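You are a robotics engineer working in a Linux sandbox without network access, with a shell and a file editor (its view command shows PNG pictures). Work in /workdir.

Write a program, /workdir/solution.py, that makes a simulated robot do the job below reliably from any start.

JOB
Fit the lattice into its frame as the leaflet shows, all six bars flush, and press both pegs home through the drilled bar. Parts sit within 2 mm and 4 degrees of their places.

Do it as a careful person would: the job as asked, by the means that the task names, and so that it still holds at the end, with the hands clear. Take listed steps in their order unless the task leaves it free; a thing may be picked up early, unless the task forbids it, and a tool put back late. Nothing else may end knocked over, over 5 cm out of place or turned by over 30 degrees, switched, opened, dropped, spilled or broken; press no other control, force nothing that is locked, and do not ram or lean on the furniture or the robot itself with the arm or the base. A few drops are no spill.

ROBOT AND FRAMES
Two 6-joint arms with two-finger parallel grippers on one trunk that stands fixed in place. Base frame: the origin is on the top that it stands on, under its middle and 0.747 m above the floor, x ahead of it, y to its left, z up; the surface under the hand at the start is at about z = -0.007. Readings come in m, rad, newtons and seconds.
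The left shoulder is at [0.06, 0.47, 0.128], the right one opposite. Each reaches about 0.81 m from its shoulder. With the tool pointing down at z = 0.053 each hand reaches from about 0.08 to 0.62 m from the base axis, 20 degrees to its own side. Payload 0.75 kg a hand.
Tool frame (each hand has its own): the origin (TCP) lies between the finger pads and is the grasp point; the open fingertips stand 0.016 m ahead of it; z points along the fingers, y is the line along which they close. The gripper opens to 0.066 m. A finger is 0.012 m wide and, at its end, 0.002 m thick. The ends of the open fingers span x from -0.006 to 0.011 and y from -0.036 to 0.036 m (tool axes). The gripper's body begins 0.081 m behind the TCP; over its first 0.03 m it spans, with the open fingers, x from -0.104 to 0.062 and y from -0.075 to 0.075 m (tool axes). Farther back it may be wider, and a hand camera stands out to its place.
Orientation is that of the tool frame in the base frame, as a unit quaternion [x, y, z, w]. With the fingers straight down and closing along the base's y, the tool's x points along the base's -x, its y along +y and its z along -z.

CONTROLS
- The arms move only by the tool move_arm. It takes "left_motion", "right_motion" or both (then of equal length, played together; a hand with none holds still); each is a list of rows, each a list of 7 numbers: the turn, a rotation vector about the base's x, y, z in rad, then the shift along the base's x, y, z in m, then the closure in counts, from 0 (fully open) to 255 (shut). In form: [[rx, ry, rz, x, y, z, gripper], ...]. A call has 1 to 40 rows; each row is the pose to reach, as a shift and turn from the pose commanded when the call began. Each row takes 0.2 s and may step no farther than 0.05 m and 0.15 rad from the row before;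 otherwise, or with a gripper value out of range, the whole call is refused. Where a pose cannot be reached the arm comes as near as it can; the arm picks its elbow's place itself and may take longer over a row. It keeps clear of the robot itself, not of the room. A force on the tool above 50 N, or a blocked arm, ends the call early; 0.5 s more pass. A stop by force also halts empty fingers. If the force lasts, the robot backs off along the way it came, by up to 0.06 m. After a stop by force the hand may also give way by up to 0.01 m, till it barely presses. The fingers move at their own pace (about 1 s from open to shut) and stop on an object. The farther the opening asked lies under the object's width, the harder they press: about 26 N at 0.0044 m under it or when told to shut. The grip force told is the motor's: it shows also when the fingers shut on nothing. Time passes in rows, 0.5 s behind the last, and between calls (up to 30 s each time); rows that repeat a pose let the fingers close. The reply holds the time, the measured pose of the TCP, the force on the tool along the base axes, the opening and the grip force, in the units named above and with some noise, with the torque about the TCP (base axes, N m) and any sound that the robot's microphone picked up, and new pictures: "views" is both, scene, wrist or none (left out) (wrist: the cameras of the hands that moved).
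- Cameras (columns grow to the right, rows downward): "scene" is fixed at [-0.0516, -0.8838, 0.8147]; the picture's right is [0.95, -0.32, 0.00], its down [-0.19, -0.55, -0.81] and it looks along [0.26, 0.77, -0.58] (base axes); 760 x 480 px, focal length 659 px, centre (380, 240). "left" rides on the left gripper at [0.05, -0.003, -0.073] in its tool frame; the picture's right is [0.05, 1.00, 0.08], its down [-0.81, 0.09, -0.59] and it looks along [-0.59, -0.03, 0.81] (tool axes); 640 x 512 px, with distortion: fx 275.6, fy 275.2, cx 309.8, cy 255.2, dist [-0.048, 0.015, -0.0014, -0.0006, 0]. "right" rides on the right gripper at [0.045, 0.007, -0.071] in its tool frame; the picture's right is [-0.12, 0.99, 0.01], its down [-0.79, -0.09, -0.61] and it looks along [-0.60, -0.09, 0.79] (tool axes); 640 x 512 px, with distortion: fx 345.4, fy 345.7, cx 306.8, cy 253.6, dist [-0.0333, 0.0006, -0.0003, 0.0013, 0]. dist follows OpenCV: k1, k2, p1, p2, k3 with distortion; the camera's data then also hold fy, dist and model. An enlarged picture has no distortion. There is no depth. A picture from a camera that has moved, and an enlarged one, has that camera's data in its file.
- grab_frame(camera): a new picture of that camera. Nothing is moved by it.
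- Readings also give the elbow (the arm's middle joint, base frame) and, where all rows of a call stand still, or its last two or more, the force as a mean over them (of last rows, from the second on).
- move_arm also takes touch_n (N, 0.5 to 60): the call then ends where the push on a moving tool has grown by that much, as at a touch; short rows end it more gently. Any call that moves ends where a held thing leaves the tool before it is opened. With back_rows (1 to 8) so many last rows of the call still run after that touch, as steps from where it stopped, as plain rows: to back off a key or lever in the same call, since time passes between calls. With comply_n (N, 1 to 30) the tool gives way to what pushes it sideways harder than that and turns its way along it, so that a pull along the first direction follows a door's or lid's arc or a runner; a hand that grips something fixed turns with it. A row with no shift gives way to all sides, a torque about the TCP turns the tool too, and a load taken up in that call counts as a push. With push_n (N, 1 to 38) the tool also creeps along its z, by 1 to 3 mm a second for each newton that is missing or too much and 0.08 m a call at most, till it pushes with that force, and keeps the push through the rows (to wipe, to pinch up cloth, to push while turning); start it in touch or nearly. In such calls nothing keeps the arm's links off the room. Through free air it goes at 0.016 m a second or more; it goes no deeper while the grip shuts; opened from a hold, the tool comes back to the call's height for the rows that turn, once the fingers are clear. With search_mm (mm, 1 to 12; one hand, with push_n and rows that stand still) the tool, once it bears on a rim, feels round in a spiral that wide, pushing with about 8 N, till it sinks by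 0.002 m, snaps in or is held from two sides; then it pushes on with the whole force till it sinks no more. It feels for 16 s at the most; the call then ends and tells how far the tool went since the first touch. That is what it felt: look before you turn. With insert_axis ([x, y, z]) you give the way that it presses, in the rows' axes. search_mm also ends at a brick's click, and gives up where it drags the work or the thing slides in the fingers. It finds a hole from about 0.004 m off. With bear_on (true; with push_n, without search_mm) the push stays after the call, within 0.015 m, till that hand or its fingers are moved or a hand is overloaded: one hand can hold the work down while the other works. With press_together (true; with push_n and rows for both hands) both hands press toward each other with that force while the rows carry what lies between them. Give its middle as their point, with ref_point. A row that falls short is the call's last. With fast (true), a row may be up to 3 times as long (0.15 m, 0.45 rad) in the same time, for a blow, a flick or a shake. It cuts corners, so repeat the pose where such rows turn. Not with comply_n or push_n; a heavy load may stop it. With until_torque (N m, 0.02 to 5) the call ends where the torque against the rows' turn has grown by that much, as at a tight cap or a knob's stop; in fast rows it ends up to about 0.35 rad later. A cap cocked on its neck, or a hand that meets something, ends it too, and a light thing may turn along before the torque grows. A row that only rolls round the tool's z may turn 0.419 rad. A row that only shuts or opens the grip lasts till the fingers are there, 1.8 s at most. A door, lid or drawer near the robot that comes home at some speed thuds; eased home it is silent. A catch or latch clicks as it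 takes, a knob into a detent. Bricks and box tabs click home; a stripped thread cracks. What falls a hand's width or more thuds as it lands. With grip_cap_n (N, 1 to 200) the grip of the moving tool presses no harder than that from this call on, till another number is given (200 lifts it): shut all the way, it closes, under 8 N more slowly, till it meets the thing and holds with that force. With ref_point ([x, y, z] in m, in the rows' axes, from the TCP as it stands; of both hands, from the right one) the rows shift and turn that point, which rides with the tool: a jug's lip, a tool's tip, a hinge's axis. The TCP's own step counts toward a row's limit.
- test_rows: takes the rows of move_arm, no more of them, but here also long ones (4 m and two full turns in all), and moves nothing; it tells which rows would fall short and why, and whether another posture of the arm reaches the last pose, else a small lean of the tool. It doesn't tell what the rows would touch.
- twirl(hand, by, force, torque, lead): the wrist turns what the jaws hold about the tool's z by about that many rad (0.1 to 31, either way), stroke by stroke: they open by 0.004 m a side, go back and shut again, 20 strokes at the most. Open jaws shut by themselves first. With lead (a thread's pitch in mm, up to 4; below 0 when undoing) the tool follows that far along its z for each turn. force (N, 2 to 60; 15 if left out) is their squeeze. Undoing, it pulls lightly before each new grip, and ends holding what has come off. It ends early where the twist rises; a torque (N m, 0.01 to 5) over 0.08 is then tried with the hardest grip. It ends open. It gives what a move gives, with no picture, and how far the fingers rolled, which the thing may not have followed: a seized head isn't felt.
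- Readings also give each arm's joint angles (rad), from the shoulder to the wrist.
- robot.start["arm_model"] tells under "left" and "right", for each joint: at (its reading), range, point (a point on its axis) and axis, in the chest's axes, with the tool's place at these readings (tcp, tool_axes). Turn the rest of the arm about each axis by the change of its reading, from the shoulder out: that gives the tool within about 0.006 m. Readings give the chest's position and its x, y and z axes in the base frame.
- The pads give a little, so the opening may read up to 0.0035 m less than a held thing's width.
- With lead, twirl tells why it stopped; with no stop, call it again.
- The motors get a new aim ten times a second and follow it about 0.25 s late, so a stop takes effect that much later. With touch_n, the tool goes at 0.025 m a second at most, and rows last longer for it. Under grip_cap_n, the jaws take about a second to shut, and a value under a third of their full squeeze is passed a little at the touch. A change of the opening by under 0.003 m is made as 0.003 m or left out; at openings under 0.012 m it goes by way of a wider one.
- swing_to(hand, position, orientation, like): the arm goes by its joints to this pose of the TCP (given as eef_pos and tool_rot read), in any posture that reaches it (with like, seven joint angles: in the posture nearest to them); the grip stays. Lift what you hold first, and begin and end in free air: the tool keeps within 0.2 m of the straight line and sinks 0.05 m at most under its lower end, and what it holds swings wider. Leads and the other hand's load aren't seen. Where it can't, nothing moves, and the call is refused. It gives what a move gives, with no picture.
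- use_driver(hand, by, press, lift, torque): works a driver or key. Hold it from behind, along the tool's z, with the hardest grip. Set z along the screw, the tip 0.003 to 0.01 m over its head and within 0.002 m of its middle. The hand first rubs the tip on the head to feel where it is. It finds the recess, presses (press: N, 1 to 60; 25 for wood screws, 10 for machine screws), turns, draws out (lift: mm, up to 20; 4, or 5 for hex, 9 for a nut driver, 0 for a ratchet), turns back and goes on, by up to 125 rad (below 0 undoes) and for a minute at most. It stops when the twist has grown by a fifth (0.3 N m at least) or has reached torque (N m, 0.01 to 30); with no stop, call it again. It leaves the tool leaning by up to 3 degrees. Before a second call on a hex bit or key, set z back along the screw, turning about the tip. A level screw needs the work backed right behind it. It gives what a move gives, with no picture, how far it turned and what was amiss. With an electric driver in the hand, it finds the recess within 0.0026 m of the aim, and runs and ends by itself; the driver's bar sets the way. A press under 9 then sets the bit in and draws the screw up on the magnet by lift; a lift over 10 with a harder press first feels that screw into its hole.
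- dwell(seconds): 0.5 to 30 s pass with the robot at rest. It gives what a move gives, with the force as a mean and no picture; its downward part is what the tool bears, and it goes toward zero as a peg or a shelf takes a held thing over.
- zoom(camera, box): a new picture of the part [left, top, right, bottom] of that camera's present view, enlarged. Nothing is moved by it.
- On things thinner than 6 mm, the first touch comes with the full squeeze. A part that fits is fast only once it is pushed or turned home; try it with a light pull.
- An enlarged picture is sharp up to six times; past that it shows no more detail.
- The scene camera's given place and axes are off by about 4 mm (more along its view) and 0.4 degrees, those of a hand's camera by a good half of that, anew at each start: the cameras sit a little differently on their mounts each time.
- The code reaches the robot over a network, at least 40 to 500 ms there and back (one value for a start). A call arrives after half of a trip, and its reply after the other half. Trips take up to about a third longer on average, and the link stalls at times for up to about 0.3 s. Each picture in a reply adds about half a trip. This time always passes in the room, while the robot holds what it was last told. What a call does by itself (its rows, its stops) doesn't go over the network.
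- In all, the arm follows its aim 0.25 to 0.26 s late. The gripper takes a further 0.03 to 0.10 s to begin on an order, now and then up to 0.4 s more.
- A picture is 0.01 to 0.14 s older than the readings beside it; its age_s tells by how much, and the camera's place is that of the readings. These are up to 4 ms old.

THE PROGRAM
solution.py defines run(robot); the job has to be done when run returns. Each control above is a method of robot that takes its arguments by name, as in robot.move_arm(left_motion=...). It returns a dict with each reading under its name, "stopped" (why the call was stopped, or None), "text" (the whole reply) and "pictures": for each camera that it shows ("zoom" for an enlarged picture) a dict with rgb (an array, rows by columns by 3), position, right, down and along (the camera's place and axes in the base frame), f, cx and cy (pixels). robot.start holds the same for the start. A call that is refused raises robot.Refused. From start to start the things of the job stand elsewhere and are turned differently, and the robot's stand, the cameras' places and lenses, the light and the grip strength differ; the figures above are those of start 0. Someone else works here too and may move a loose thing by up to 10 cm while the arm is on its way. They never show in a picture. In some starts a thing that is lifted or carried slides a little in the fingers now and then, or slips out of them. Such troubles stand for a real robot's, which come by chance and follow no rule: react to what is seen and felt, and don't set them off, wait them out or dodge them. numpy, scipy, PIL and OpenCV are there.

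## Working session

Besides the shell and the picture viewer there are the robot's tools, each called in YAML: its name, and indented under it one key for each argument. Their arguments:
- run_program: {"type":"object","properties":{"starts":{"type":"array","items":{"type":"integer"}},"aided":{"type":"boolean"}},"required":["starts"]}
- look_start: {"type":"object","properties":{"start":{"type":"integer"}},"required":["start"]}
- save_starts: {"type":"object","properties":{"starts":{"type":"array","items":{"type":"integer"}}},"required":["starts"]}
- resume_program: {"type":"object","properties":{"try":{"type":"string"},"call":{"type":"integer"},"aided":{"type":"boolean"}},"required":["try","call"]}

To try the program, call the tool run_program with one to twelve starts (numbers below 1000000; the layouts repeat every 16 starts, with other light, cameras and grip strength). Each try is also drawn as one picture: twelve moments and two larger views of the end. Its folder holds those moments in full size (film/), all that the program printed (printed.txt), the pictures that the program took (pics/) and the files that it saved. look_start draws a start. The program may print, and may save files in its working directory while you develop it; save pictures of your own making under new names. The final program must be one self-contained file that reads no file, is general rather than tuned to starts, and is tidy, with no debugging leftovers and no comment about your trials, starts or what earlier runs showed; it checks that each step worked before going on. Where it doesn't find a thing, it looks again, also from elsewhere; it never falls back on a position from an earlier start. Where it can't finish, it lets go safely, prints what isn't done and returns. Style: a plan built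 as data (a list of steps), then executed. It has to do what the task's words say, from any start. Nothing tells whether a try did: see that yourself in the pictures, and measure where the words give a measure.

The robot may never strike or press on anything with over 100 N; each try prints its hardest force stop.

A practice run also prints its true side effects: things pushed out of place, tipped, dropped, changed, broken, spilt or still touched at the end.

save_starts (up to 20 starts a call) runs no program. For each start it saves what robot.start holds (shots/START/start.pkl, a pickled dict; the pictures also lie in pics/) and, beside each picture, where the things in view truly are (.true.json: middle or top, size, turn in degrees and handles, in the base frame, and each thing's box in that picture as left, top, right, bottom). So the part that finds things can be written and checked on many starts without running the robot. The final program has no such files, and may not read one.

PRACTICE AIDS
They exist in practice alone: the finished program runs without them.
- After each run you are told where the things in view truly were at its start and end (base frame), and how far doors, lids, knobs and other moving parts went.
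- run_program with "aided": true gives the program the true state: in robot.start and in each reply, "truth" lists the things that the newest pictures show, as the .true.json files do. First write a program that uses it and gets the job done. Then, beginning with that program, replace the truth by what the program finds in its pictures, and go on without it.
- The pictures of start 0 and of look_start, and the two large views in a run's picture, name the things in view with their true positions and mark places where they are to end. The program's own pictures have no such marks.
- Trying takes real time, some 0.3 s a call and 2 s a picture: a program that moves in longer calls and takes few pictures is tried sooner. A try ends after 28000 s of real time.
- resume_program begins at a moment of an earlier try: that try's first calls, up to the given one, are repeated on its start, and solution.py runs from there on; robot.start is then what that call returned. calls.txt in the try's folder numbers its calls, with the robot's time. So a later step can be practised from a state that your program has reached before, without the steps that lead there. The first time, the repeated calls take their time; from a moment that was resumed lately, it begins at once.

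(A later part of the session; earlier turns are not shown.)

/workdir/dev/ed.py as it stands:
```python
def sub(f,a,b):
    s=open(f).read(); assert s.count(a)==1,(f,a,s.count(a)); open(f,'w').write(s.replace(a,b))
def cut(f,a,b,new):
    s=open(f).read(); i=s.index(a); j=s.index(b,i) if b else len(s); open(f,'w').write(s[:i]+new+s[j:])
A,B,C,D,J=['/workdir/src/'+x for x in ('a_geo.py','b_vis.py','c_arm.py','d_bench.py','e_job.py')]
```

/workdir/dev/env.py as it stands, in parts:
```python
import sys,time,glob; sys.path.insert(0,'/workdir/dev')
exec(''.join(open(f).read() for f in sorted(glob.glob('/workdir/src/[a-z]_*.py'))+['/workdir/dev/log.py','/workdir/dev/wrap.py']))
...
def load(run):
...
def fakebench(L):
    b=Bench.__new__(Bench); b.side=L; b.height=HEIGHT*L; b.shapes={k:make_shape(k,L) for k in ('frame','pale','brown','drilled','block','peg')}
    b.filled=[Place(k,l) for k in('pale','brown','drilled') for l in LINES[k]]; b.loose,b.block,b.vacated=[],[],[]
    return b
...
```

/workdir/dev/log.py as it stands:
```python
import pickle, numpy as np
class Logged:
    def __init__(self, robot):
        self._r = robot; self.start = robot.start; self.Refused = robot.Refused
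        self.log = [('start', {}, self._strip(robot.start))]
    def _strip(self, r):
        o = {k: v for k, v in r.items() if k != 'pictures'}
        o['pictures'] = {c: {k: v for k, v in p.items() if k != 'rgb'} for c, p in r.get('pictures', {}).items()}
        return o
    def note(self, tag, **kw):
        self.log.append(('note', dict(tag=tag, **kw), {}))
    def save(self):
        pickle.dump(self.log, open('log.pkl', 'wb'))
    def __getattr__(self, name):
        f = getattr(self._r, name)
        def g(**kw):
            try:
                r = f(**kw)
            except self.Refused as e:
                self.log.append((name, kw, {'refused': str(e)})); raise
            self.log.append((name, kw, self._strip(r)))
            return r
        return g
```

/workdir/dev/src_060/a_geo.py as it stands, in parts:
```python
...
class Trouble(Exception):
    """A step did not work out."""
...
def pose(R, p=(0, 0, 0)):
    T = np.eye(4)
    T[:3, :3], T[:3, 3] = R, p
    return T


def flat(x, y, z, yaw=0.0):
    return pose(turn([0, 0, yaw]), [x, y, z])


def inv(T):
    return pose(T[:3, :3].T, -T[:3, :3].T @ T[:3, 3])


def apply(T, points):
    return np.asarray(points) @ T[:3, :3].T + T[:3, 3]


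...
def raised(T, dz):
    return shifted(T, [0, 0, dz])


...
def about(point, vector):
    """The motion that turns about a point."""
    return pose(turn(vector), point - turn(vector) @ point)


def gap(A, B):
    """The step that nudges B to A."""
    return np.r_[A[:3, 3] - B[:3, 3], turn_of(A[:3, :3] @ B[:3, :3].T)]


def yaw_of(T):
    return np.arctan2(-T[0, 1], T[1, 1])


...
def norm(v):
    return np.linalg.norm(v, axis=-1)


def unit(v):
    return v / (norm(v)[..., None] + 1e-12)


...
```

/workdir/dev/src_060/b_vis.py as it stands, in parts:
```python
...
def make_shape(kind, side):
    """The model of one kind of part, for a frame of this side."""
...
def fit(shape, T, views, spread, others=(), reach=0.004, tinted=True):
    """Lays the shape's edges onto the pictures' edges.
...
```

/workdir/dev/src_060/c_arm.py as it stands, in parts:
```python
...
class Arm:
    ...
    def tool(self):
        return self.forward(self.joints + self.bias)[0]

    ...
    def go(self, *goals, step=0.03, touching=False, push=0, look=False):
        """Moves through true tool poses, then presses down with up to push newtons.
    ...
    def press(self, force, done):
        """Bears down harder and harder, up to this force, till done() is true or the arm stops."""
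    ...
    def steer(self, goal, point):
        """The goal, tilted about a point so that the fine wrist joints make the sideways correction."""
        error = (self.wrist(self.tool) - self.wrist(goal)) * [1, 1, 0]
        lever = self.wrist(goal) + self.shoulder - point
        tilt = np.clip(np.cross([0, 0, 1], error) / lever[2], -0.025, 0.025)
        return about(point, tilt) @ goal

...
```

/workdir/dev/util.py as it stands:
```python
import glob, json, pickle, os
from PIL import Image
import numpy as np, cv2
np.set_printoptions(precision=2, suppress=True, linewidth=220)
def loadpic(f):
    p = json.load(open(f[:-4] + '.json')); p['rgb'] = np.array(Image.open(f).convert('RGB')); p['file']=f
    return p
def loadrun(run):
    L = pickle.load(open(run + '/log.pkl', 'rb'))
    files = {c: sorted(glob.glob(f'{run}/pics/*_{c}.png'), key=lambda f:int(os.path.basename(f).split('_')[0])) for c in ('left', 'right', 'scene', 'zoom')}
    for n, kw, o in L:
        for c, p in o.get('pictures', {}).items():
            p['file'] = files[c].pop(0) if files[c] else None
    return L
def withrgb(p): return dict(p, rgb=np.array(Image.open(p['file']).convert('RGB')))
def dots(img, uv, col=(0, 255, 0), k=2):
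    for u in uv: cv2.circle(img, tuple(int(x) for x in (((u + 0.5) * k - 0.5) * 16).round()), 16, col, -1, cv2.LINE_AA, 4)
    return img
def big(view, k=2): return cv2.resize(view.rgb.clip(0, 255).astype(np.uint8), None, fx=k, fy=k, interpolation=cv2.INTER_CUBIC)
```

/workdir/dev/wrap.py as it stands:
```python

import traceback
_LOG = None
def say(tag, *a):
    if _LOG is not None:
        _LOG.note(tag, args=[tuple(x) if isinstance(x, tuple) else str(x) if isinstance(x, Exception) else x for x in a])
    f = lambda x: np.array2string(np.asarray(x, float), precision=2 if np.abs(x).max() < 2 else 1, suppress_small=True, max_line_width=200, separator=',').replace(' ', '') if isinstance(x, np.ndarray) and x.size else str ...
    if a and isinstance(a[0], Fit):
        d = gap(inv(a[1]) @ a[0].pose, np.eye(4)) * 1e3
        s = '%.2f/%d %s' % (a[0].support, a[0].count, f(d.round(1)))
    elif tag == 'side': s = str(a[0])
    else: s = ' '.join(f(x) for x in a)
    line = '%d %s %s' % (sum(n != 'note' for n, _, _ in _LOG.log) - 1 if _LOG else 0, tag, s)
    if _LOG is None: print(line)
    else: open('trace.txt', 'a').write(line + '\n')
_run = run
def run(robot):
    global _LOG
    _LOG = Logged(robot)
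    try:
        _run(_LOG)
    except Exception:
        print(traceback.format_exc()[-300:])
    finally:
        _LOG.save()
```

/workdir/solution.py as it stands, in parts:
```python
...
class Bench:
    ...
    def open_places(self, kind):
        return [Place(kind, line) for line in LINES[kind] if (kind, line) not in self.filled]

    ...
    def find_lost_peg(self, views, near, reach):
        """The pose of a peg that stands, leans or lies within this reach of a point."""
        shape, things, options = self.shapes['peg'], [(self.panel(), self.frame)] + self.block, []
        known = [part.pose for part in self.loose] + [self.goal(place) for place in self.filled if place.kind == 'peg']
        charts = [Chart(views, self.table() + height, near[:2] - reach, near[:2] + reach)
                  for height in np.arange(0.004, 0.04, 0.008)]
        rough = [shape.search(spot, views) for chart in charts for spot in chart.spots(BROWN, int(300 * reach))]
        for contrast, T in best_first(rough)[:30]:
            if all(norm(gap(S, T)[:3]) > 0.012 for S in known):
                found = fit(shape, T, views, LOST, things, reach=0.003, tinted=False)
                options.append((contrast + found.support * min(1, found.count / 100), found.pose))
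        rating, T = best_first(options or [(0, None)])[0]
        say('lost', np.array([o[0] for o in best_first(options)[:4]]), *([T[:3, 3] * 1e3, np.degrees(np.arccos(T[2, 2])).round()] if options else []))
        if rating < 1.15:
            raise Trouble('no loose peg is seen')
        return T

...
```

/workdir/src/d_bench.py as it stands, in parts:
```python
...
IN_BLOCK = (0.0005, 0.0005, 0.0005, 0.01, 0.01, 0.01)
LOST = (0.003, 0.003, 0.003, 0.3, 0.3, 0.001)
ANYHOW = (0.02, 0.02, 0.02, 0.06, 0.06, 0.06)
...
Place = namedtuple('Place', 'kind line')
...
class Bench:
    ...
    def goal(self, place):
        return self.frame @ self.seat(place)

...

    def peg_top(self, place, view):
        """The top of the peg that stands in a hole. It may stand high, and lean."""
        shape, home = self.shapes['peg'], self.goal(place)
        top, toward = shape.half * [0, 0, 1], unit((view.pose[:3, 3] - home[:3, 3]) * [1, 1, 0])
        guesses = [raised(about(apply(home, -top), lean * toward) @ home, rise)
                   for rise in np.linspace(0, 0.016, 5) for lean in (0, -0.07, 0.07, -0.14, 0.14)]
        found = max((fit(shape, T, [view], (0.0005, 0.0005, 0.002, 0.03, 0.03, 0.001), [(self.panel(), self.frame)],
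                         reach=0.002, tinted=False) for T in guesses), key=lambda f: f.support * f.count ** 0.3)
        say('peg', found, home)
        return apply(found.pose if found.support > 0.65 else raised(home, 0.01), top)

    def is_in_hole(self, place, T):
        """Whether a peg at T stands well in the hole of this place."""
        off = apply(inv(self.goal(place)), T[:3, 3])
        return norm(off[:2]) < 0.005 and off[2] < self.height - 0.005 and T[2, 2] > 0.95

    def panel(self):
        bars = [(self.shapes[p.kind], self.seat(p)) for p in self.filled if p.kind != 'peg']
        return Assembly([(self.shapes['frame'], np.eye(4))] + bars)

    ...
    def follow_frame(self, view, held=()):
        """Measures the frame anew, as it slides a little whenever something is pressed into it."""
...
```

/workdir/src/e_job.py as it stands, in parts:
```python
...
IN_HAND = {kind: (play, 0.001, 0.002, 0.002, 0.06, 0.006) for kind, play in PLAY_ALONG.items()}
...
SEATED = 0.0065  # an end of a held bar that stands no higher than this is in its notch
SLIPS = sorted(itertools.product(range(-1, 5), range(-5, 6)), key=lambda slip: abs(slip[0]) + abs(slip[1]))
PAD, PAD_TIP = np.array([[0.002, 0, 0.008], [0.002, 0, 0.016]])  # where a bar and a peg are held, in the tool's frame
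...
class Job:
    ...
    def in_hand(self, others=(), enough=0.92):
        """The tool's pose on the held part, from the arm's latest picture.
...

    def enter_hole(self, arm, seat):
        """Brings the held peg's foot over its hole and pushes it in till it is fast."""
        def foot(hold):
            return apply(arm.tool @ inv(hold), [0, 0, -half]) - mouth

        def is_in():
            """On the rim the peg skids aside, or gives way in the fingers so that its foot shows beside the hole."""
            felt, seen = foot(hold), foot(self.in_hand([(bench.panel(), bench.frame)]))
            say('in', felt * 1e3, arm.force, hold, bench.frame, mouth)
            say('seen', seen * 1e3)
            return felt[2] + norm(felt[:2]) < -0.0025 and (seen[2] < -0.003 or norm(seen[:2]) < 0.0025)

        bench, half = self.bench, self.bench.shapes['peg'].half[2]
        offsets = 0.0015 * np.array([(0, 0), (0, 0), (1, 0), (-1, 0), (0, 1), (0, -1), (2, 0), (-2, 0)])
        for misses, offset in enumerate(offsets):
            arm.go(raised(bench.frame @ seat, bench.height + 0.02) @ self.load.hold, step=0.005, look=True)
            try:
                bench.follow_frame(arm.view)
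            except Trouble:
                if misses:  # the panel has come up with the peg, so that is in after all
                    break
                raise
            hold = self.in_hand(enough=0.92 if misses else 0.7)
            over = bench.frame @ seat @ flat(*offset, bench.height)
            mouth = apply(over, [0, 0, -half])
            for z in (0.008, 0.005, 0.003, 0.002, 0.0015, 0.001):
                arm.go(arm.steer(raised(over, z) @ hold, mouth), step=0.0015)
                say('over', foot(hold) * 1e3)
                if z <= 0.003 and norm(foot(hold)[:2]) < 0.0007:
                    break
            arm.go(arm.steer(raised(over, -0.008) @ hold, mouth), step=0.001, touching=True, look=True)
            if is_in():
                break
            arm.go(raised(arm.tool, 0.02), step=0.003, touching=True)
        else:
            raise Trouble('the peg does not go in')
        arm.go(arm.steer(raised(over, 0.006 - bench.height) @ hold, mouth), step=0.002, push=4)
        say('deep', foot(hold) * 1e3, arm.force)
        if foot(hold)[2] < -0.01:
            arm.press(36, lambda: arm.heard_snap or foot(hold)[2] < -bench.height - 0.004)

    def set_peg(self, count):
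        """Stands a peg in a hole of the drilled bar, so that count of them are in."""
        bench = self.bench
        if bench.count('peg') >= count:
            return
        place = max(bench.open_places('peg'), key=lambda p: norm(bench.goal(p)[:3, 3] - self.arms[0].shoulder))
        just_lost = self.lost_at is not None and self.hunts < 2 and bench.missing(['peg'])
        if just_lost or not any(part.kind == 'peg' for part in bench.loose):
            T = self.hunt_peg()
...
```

View /workdir/v/m.png

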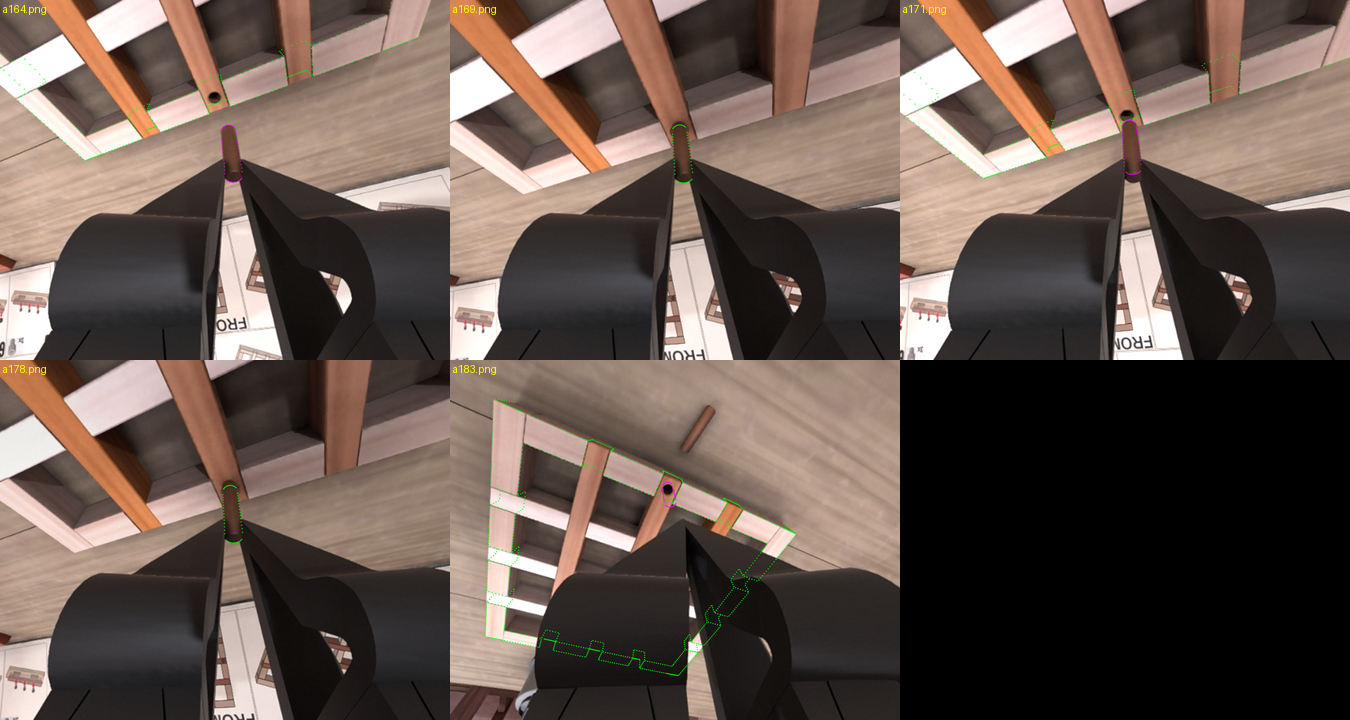

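```bash
cd /workdir && cat > dev/t49.py <<'EOF'
from env import *
import env
env.say=lambda *a:None
out=[]
run=sys.argv[1]
job,V=load(run)
calls=[o for n,kw,o in job.log if n!='note']
shape=make_shape('peg',job.L); started=False; misses=0
for i,v in enumerate(V):
    tags=[n['tag'] for n in v.notes]
    for n in v.notes:
        if n['tag']=='plan' and n['args'][0] in('peg','lost'): started=True; misses=0
    if 'in' in tags: misses+=1; continue
    for n in v.notes:
        if n['tag']=='held' and started:
            prior=n['args'][1]; hold=inv(prior)@v.tool
            t=calls[v.call].get('truth') or []; t=t if isinstance(t,list) else t['things']
            P=[x for x in t if 'dark peg' in x['name'] and norm(np.array(x['centre'])-prior[:3,3])<0.03]
            F=[x for x in t if 'lattice frame' in x['name']]
            fr=[m['args'][0][0] for m in v.notes if m['tag']=='frame']
            if not(P and F and fr): continue
            res={}
            for slide,pivot in SLIPS:
                guess=v.tool@about(PAD_TIP,[0,0.08*pivot,0])@inv(hold)@flat(0,0,0.004*slide)
                f=fit(shape,guess,[v],IN_HAND['peg'],(),0.003,tinted=False)
                res[slide,pivot]=(f.support,f.count,(f.pose[2,3]-fr[0][2,3]-(P[0]['centre'][2]-F[0]['centre'][2]))*1e3,np.degrees(np.arccos(abs(f.pose[2,2]))))
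            out.append(dict(run=run[5:],call=v.call,misses=misses,res=res,tilt=min(P[0]['tilt'],180-P[0]['tilt'])))
pickle.dump(out,open('/tmp/held/'+run[5:]+'.pkl','wb'))
EOF
mkdir -p /tmp/held; nproc; time (ls -d runs/062_* runs/061_* runs/055_* runs/059_* runs/056_* runs/053_* | xargs -P 8 -n 1 python3 dev/t49.py 2>&1 | tail -3)
```

```text
2
Still running in the background as job /tmp/bash_jobs.1000/5ec408292683 (pid 21071).
```

```bash
cd /workdir && cat /tmp/bash_jobs.1000/5ec408292683/std*; cat > dev/t50.py <<'EOF'
import pickle,glob,itertools,numpy as np
R=[]
for f in sorted(glob.glob('/tmp/held/*.pkl')): R+=pickle.load(open(f,'rb'))
print(len(R), sum(r['misses']>0 for r in R))
def pick(r,w,wneg,enough):
    size=lambda s:(w if s[0]>=0 else wneg)*abs(s[0])+abs(s[1])
    best,br=None,-1
    for s in sorted(itertools.product(range(-1,5),range(-5,6)),key=size):
        f=r['res'][s]; rating=f[0]*(1-2*size(s)/max(f[1],100))
        if rating>br: best,br=(f,s),rating
        if best[0][0]>enough: break
    return best
for w,wneg,e in [(1,1,.92),(1,3,.92),(2,2,.92),(2,4,.92),(1,1,.97),(2,4,.97),(1,9,.92)]:
    E=[pick(r,w,wneg,e if r['misses'] else 0.7) for r in R]
    z=np.array([x[0][2] for x in E]); t=np.array([x[0][3]-r['tilt'] for x,r in zip(E,R)]); m=np.array([r['misses']>0 for r in R])
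    print(w,wneg,e,'z>2.5:',(abs(z[~m])>2.5).sum(),(abs(z[m])>2.5).sum(),'tilt>4',(abs(t[~m])>4).sum(),(abs(t[m])>4).sum(), np.median(z).round(2))
for r in R:
    f,s=pick(r,1,1,.92 if r['misses'] else 0.7)
    if abs(f[2])>2.5:
        good=sorted([(round(x[0],2),k) for k,x in r['res'].items() if abs(x[2])<1.5],key=lambda p:-p[0]+0.02*(abs(p[1][0])+abs(p[1][1])))[:2]
        print(r['run'],r['call'],r['misses'],s,np.round(f,2),r['tilt'],[(float(a),b) for a,b in good])
EOF
python3 dev/t50.py
```

```text
real	13m55.236s
user	0m52.158s
sys	9m45.293s
2
xargs: python3: terminated by signal 9
30 14
1 1 0.92 z>2.5: 0 3 tilt>4 0 9 -0.06
1 3 0.92 z>2.5: 0 3 tilt>4 0 9 -0.06
2 2 0.92 z>2.5: 0 3 tilt>4 0 8 -0.06
2 4 0.92 z>2.5: 0 3 tilt>4 0 8 -0.06
1 1 0.97 z>2.5: 0 2 tilt>4 0 8 -0.06
2 4 0.97 z>2.5: 0 3 tilt>4 0 8 -0.06
1 9 0.92 z>2.5: 0 3 tilt>4 0 9 -0.06
053_start11 187 2 (2, -5) [ 0.8 41.  20.9 24.2] 4 []
053_start12 146 2 (4, -3) [ 0.77 43.   25.79 12.22] 3 []
053_start3 167 2 (1, 0) [ 0.96 54.    2.94  1.29] 6 [(1.0, (0, -2)), (1.0, (1, -2))]
```

```bash
cd /workdir && pkill -f t49.py; rm -f /tmp/held/*; free -g | head -2; time (ls -d runs/062_* runs/061_* runs/055_* runs/056_start5 runs/059_start9 | xargs -P 1 -n 1 timeout 100 python3 dev/t49.py 2>&1 | tail -3); python3 dev/t50.py
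```

```text
               total        used        free      shared  buff/cache   available
Mem:               3           0           3           0           0           3
114 22
1 1 0.92 z>2.5: 6 2 tilt>4 2 4 0.19
1 3 0.92 z>2.5: 6 2 tilt>4 2 4 0.21
2 2 0.92 z>2.5: 6 1 tilt>4 2 3 0.2
2 4 0.92 z>2.5: 6 2 tilt>4 2 4 0.21
1 1 0.97 z>2.5: 6 2 tilt>4 2 3 0.2
2 4 0.97 z>2.5: 6 2 tilt>4 2 4 0.21
1 9 0.92 z>2.5: 6 2 tilt>4 2 4 0.21
055_start14 162 0 (0, 0) [ 0.75 40.    2.77  1.76] 1 [(0.8, (-1, -1)), (0.78, (-1, 1))]
055_start5 287 0 (0, 0) [ 0.88 49.    3.29  6.46] 8 [(0.93, (0, 1)), (0.91, (-1, 0))]
055_start5 288 0 (0, 0) [ 0.91 48.    2.57  1.31] 1 [(0.83, (-1, -2)), (0.85, (-1, -3))]
059_start9 267 0 (0, 0) [ 0.89 50.    8.52  2.59] 2 []
059_start9 268 0 (0, 0) [ 0.96 54.    8.96  1.26] 1 []
061_start182 186 2 (-1, 0) [ 0.95 53.   12.2   1.51] 1 []
061_start182 227 0 (0, 0) [ 0.96 54.   -2.73  1.46] 5 [(0.96, (1, 0)), (1.0, (0, -3))]
062_start14 171 1 (-1, 0) [ 0.95 53.   -5.56  1.7 ] 6 [(0.96, (0, 1)), (0.96, (1, 1))]
real	3m8.658s
user	3m5.156s
sys	0m6.987s
```

```bash
cd /workdir && cat > /tmp/e3.py <<'EOF'
import sys; sys.path.insert(0,'/workdir/dev')
from ed import *
cut(J,"    def enter_hole(self, arm, seat):","    def set_peg(self, count):",'''    def enter_hole(self, arm, seat):
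        """Brings the held peg's foot over its hole and pushes it in till it is fast.

        On the rim the peg skids aside or gives way in the fingers, so the hand's height alone does not tell.
        """
        def foot(hold):
            return apply(arm.tool @ inv(hold), [0, 0, -half]) - mouth

        def sinks(depth, **how):
            arm.go(arm.steer(raised(over, -depth) @ hold, mouth), touching=True, **how)
            say('in', foot(hold) * 1e3, arm.force)
            return foot(hold)[2] + norm(foot(hold)[:2]) < -depth / 3

        def is_seen_in():
            return foot(self.in_hand([(bench.panel(), bench.frame)]))[2] < -0.003

        bench, half, deep = self.bench, self.bench.shapes['peg'].half[2], self.bench.height - 0.006
        offsets = 0.0015 * np.array([(0, 0), (0, 0), (1, 0), (-1, 0), (0, 1), (0, -1), (2, 0), (-2, 0)])
        for misses, offset in enumerate(offsets):
            arm.go(raised(bench.frame @ seat, bench.height + 0.02) @ self.load.hold, step=0.005, look=True)
            try:
                bench.follow_frame(arm.view)
            except Trouble:
                if misses and sinks(deep, step=0.002, push=4):  # the peg was in after all, and had lifted the panel
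                    return
                raise
            hold = self.in_hand(enough=0.92 if misses else 0.7)
            over = bench.frame @ seat @ flat(*offset, bench.height)
            mouth = apply(over, [0, 0, -half])
            for z in (0.008, 0.005, 0.003, 0.002, 0.0015, 0.001):
                arm.go(arm.steer(raised(over, z) @ hold, mouth), step=0.0015)
                say('over', foot(hold) * 1e3)
                if z <= 0.003 and norm(foot(hold)[:2]) < 0.0007:
                    break
            if sinks(0.008, step=0.001, look=True) and is_seen_in() and sinks(deep, step=0.002, push=4):
                if foot(hold)[2] < -0.01:
                    arm.press(36, lambda: arm.heard_snap or foot(hold)[2] < -bench.height - 0.004)
                return
            arm.go(raised(arm.tool, 0.02), step=0.003, touching=True)
        raise Trouble('the peg does not go in')

''')
sub(J,"key=lambda slip: abs(slip[0]) + abs(slip[1]))","key=lambda slip: 1.1 * abs(slip[0]) + abs(slip[1]))")
cut(D,"    def peg_top(self, place, view):","    def is_in_hole(self, place, T):",'''    def fit_set_peg(self, place, views):
        """The best fit of a peg that stands in a hole. It may stand high, and lean."""
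        shape, home = self.shapes['peg'], self.goal(place)
        foot, toward = apply(home, shape.half * [0, 0, -1]), unit((views[0].pose[:3, 3] - home[:3, 3]) * [1, 1, 0])
        guesses = [raised(about(foot, lean * toward) @ home, rise)
                   for rise in np.linspace(0, 0.016, 5) for lean in (0, -0.07, 0.07, -0.14, 0.14)]
        return max((fit(shape, T, views, IN_HOLE, [(self.panel(), self.frame)], reach=0.002, tinted=False)
                    for T in guesses), key=lambda found: found.support * found.count ** 0.3)

    def peg_top(self, place, view):
        found = self.fit_set_peg(place, [view])
        say('peg', found, self.goal(place))
        T = found.pose if found.support > 0.65 else raised(self.goal(place), 0.01)
        return apply(T, self.shapes['peg'].half * [0, 0, 1])

''')
sub(D,"LOST = (","IN_HOLE = (0.0005, 0.0005, 0.002, 0.03, 0.03, 0.001)\nLOST = (")
EOF
python3 /tmp/e3.py; cat > dev/t51.py <<'EOF'
from env import *
import env
env.say=lambda *a:None
run=sys.argv[1]
job,V=load(run)
calls=[o for n,kw,o in job.log if n!='note']
b=fakebench(job.L); last=0
for i,v in enumerate(V):
    for n in v.notes:
        if n['tag']=='refound': P=n['args'][0][0]; b.frame=flat(*P[:3,3],yaw_of(P)); last=i
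        if n['tag']=='lost' and i-last<=4:
            views=V[last+1:i+1]; last=-9
            t=sum([(lambda t:t if isinstance(t,list) else t['things'])(calls[w.call].get('truth') or []) for w in views],[])
            s=''
            for line in (-1,1):
                pl=Place('peg',line); t0=time.time(); f=b.fit_set_peg(pl,views)
                there=[x['centre'][2] for x in t if 'dark peg' in x['name'] and norm(np.array(x['centre'])[:2]-b.goal(pl)[:2,3])<0.015]
                s+=f" | {f.support:.2f}/{f.count} rise {gap(f.pose,b.goal(pl))[2]*1e3:.0f} true {there[:1]} d {np.mean([norm(w.pose[:3,3]-b.goal(pl)[:3,3]) for w in views]):.2f}"
            print(run[5:],v.call,len(views),s)
EOF
for r in 062_start182 062_start3 062_start5 062_start14 059_start1 059_start2 059_start3 059_start6; do python3 dev/t51.py runs/$r; done
```

```text
062_start182 245 4  | 0.80/83 rise 3 true [0.014] d 0.24 | 0.46/27 rise 0 true [0.01] d 0.33
062_start3 227 4  | 0.61/40 rise -0 true [0.015] d 0.37 | 0.87/97 rise 6 true [0.019] d 0.24
062_start5 226 4  | 0.75/84 rise 5 true [0.019] d 0.24 | 0.56/31 rise 1 true [0.016] d 0.32
062_start5 243 4  | 0.90/101 rise 6 true [0.019] d 0.25 | 0.87/45 rise 3 true [0.016] d 0.36
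062_start5 258 4  | 0.77/86 rise 6 true [0.019] d 0.26 | 0.92/44 rise 3 true [0.016] d 0.35
062_start5 274 4  | 0.74/54 rise 6 true [0.019] d 0.25 | 0.74/71 rise 2 true [0.016] d 0.28
062_start5 312 4  | 0.78/61 rise 4 true [0.019] d 0.28 | 0.52/34 rise -0 true [0.016] d 0.40
062_start5 327 4  | 0.91/82 rise 8 true [0.019] d 0.30 | 0.96/23 rise 3 true [0.016] d 0.42
062_start14 210 4  | 0.00/0 rise 0 true [] d 0.30 | 0.49/61 rise 10 true [] d 0.24
062_start14 237 4  | 0.00/0 rise 0 true [] d 0.34 | 0.59/52 rise -0 true [] d 0.25
062_start14 253 4  | 0.00/0 rise 0 true [] d 0.34 | 0.55/48 rise -1 true [] d 0.26
062_start14 313 4  | 0.00/0 rise 0 true [] d 0.36 | 0.88/42 rise 2 true [0.015] d 0.26
062_start14 330 4  | 0.53/17 rise 12 true [] d 0.39 | 0.75/72 rise 2 true [0.015] d 0.31
062_start14 345 4  | 0.75/33 rise -1 true [] d 0.28 | 0.86/62 rise 2 true [0.015] d 0.29
062_start14 360 3  | 0.00/0 rise 0 true [] d 0.40 | 0.96/23 rise 2 true [0.015] d 0.30
062_start14 377 4  | 0.00/0 rise 0 true [] d 0.45 | 0.96/69 rise 3 true [0.015] d 0.36
062_start14 392 4  | 0.71/57 rise -3 true [] d 0.26 | 1.00/48 rise 3 true [0.015] d 0.33
062_start14 406 2  | 0.00/0 rise 0 true [] d 0.46 | 0.00/0 rise 0 true [0.015] d 0.38
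062_start14 422 3  | 0.00/0 rise 0 true [] d 0.53 | 0.38/13 rise -0 true [0.015] d 0.43
059_start1 184 4  | 0.56/15 rise 1 true [] d 0.43 | 0.37/34 rise 7 true [] d 0.28
059_start1 243 4  | 0.73/35 rise 3 true [0.01] d 0.38 | 0.65/56 rise -2 true [] d 0.25
059_start1 282 4  | 0.00/0 rise 0 true [0.01] d 0.65 | 0.00/0 rise 0 true [] d 0.46
059_start2 151 4  | 0.43/30 rise 1 true [] d 0.35 | 0.66/63 rise 2 true [] d 0.25
059_start2 207 4  | 0.62/41 rise -0 true [0.015] d 0.43 | 0.55/48 rise -0 true [] d 0.28
059_start3 146 4  | 0.46/41 rise 9 true [] d 0.37 | 0.43/63 rise 17 true [] d 0.24
059_start3 176 4  | 0.36/35 rise 11 true [] d 0.40 | 0.45/60 rise 12 true [] d 0.26
059_start3 206 4  | 0.36/35 rise 12 true [] d 0.39 | 0.45/57 rise 11 true [] d 0.26
059_start3 234 4  | 0.40/34 rise 6 true [] d 0.39 | 0.46/41 rise 0 true [] d 0.26
059_start3 273 4  | 0.68/30 rise -0 true [] d 0.53 | 0.50/23 rise -0 true [] d 0.36
059_start3 337 4  | 0.64/46 rise 1 true [0.014] d 0.41 | 0.56/49 rise -2 true [] d 0.26
059_start6 161 4  | 0.54/27 rise 3 true [] d 0.37 | 0.51/58 rise 16 true [] d 0.36
059_start6 201 4  | 0.86/18 rise -1 true [] d 0.54 | 0.97/28 rise 7 true [] d 0.52
059_start6 260 4  | 0.95/122 rise 8 true [0.019] d 0.25 | 0.64/48 rise 2 true [0.01] d 0.32
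```

```bash
cd /workdir && cat > /tmp/e4.py <<'EOF'
import sys; sys.path.insert(0,'/workdir/dev')
from ed import *
sub(D,'''        """The pose of a peg that stands, leans or lies within this reach of a point."""
''','''        """The pose of a peg that is in an open hole after all, or stands, leans or lies this near a point."""
        for place in self.open_places('peg'):
            found = self.fit_set_peg(place, views)
            if found.support > 0.73 and found.count > 50 and norm(found.pose[:3, 3] - near) < reach:
                return found.pose
''')
EOF
python3 /tmp/e4.py; python3 dev/final.py; wc -l solution.py
```

```text
1854 lines; long: []
1854 solution.py
```

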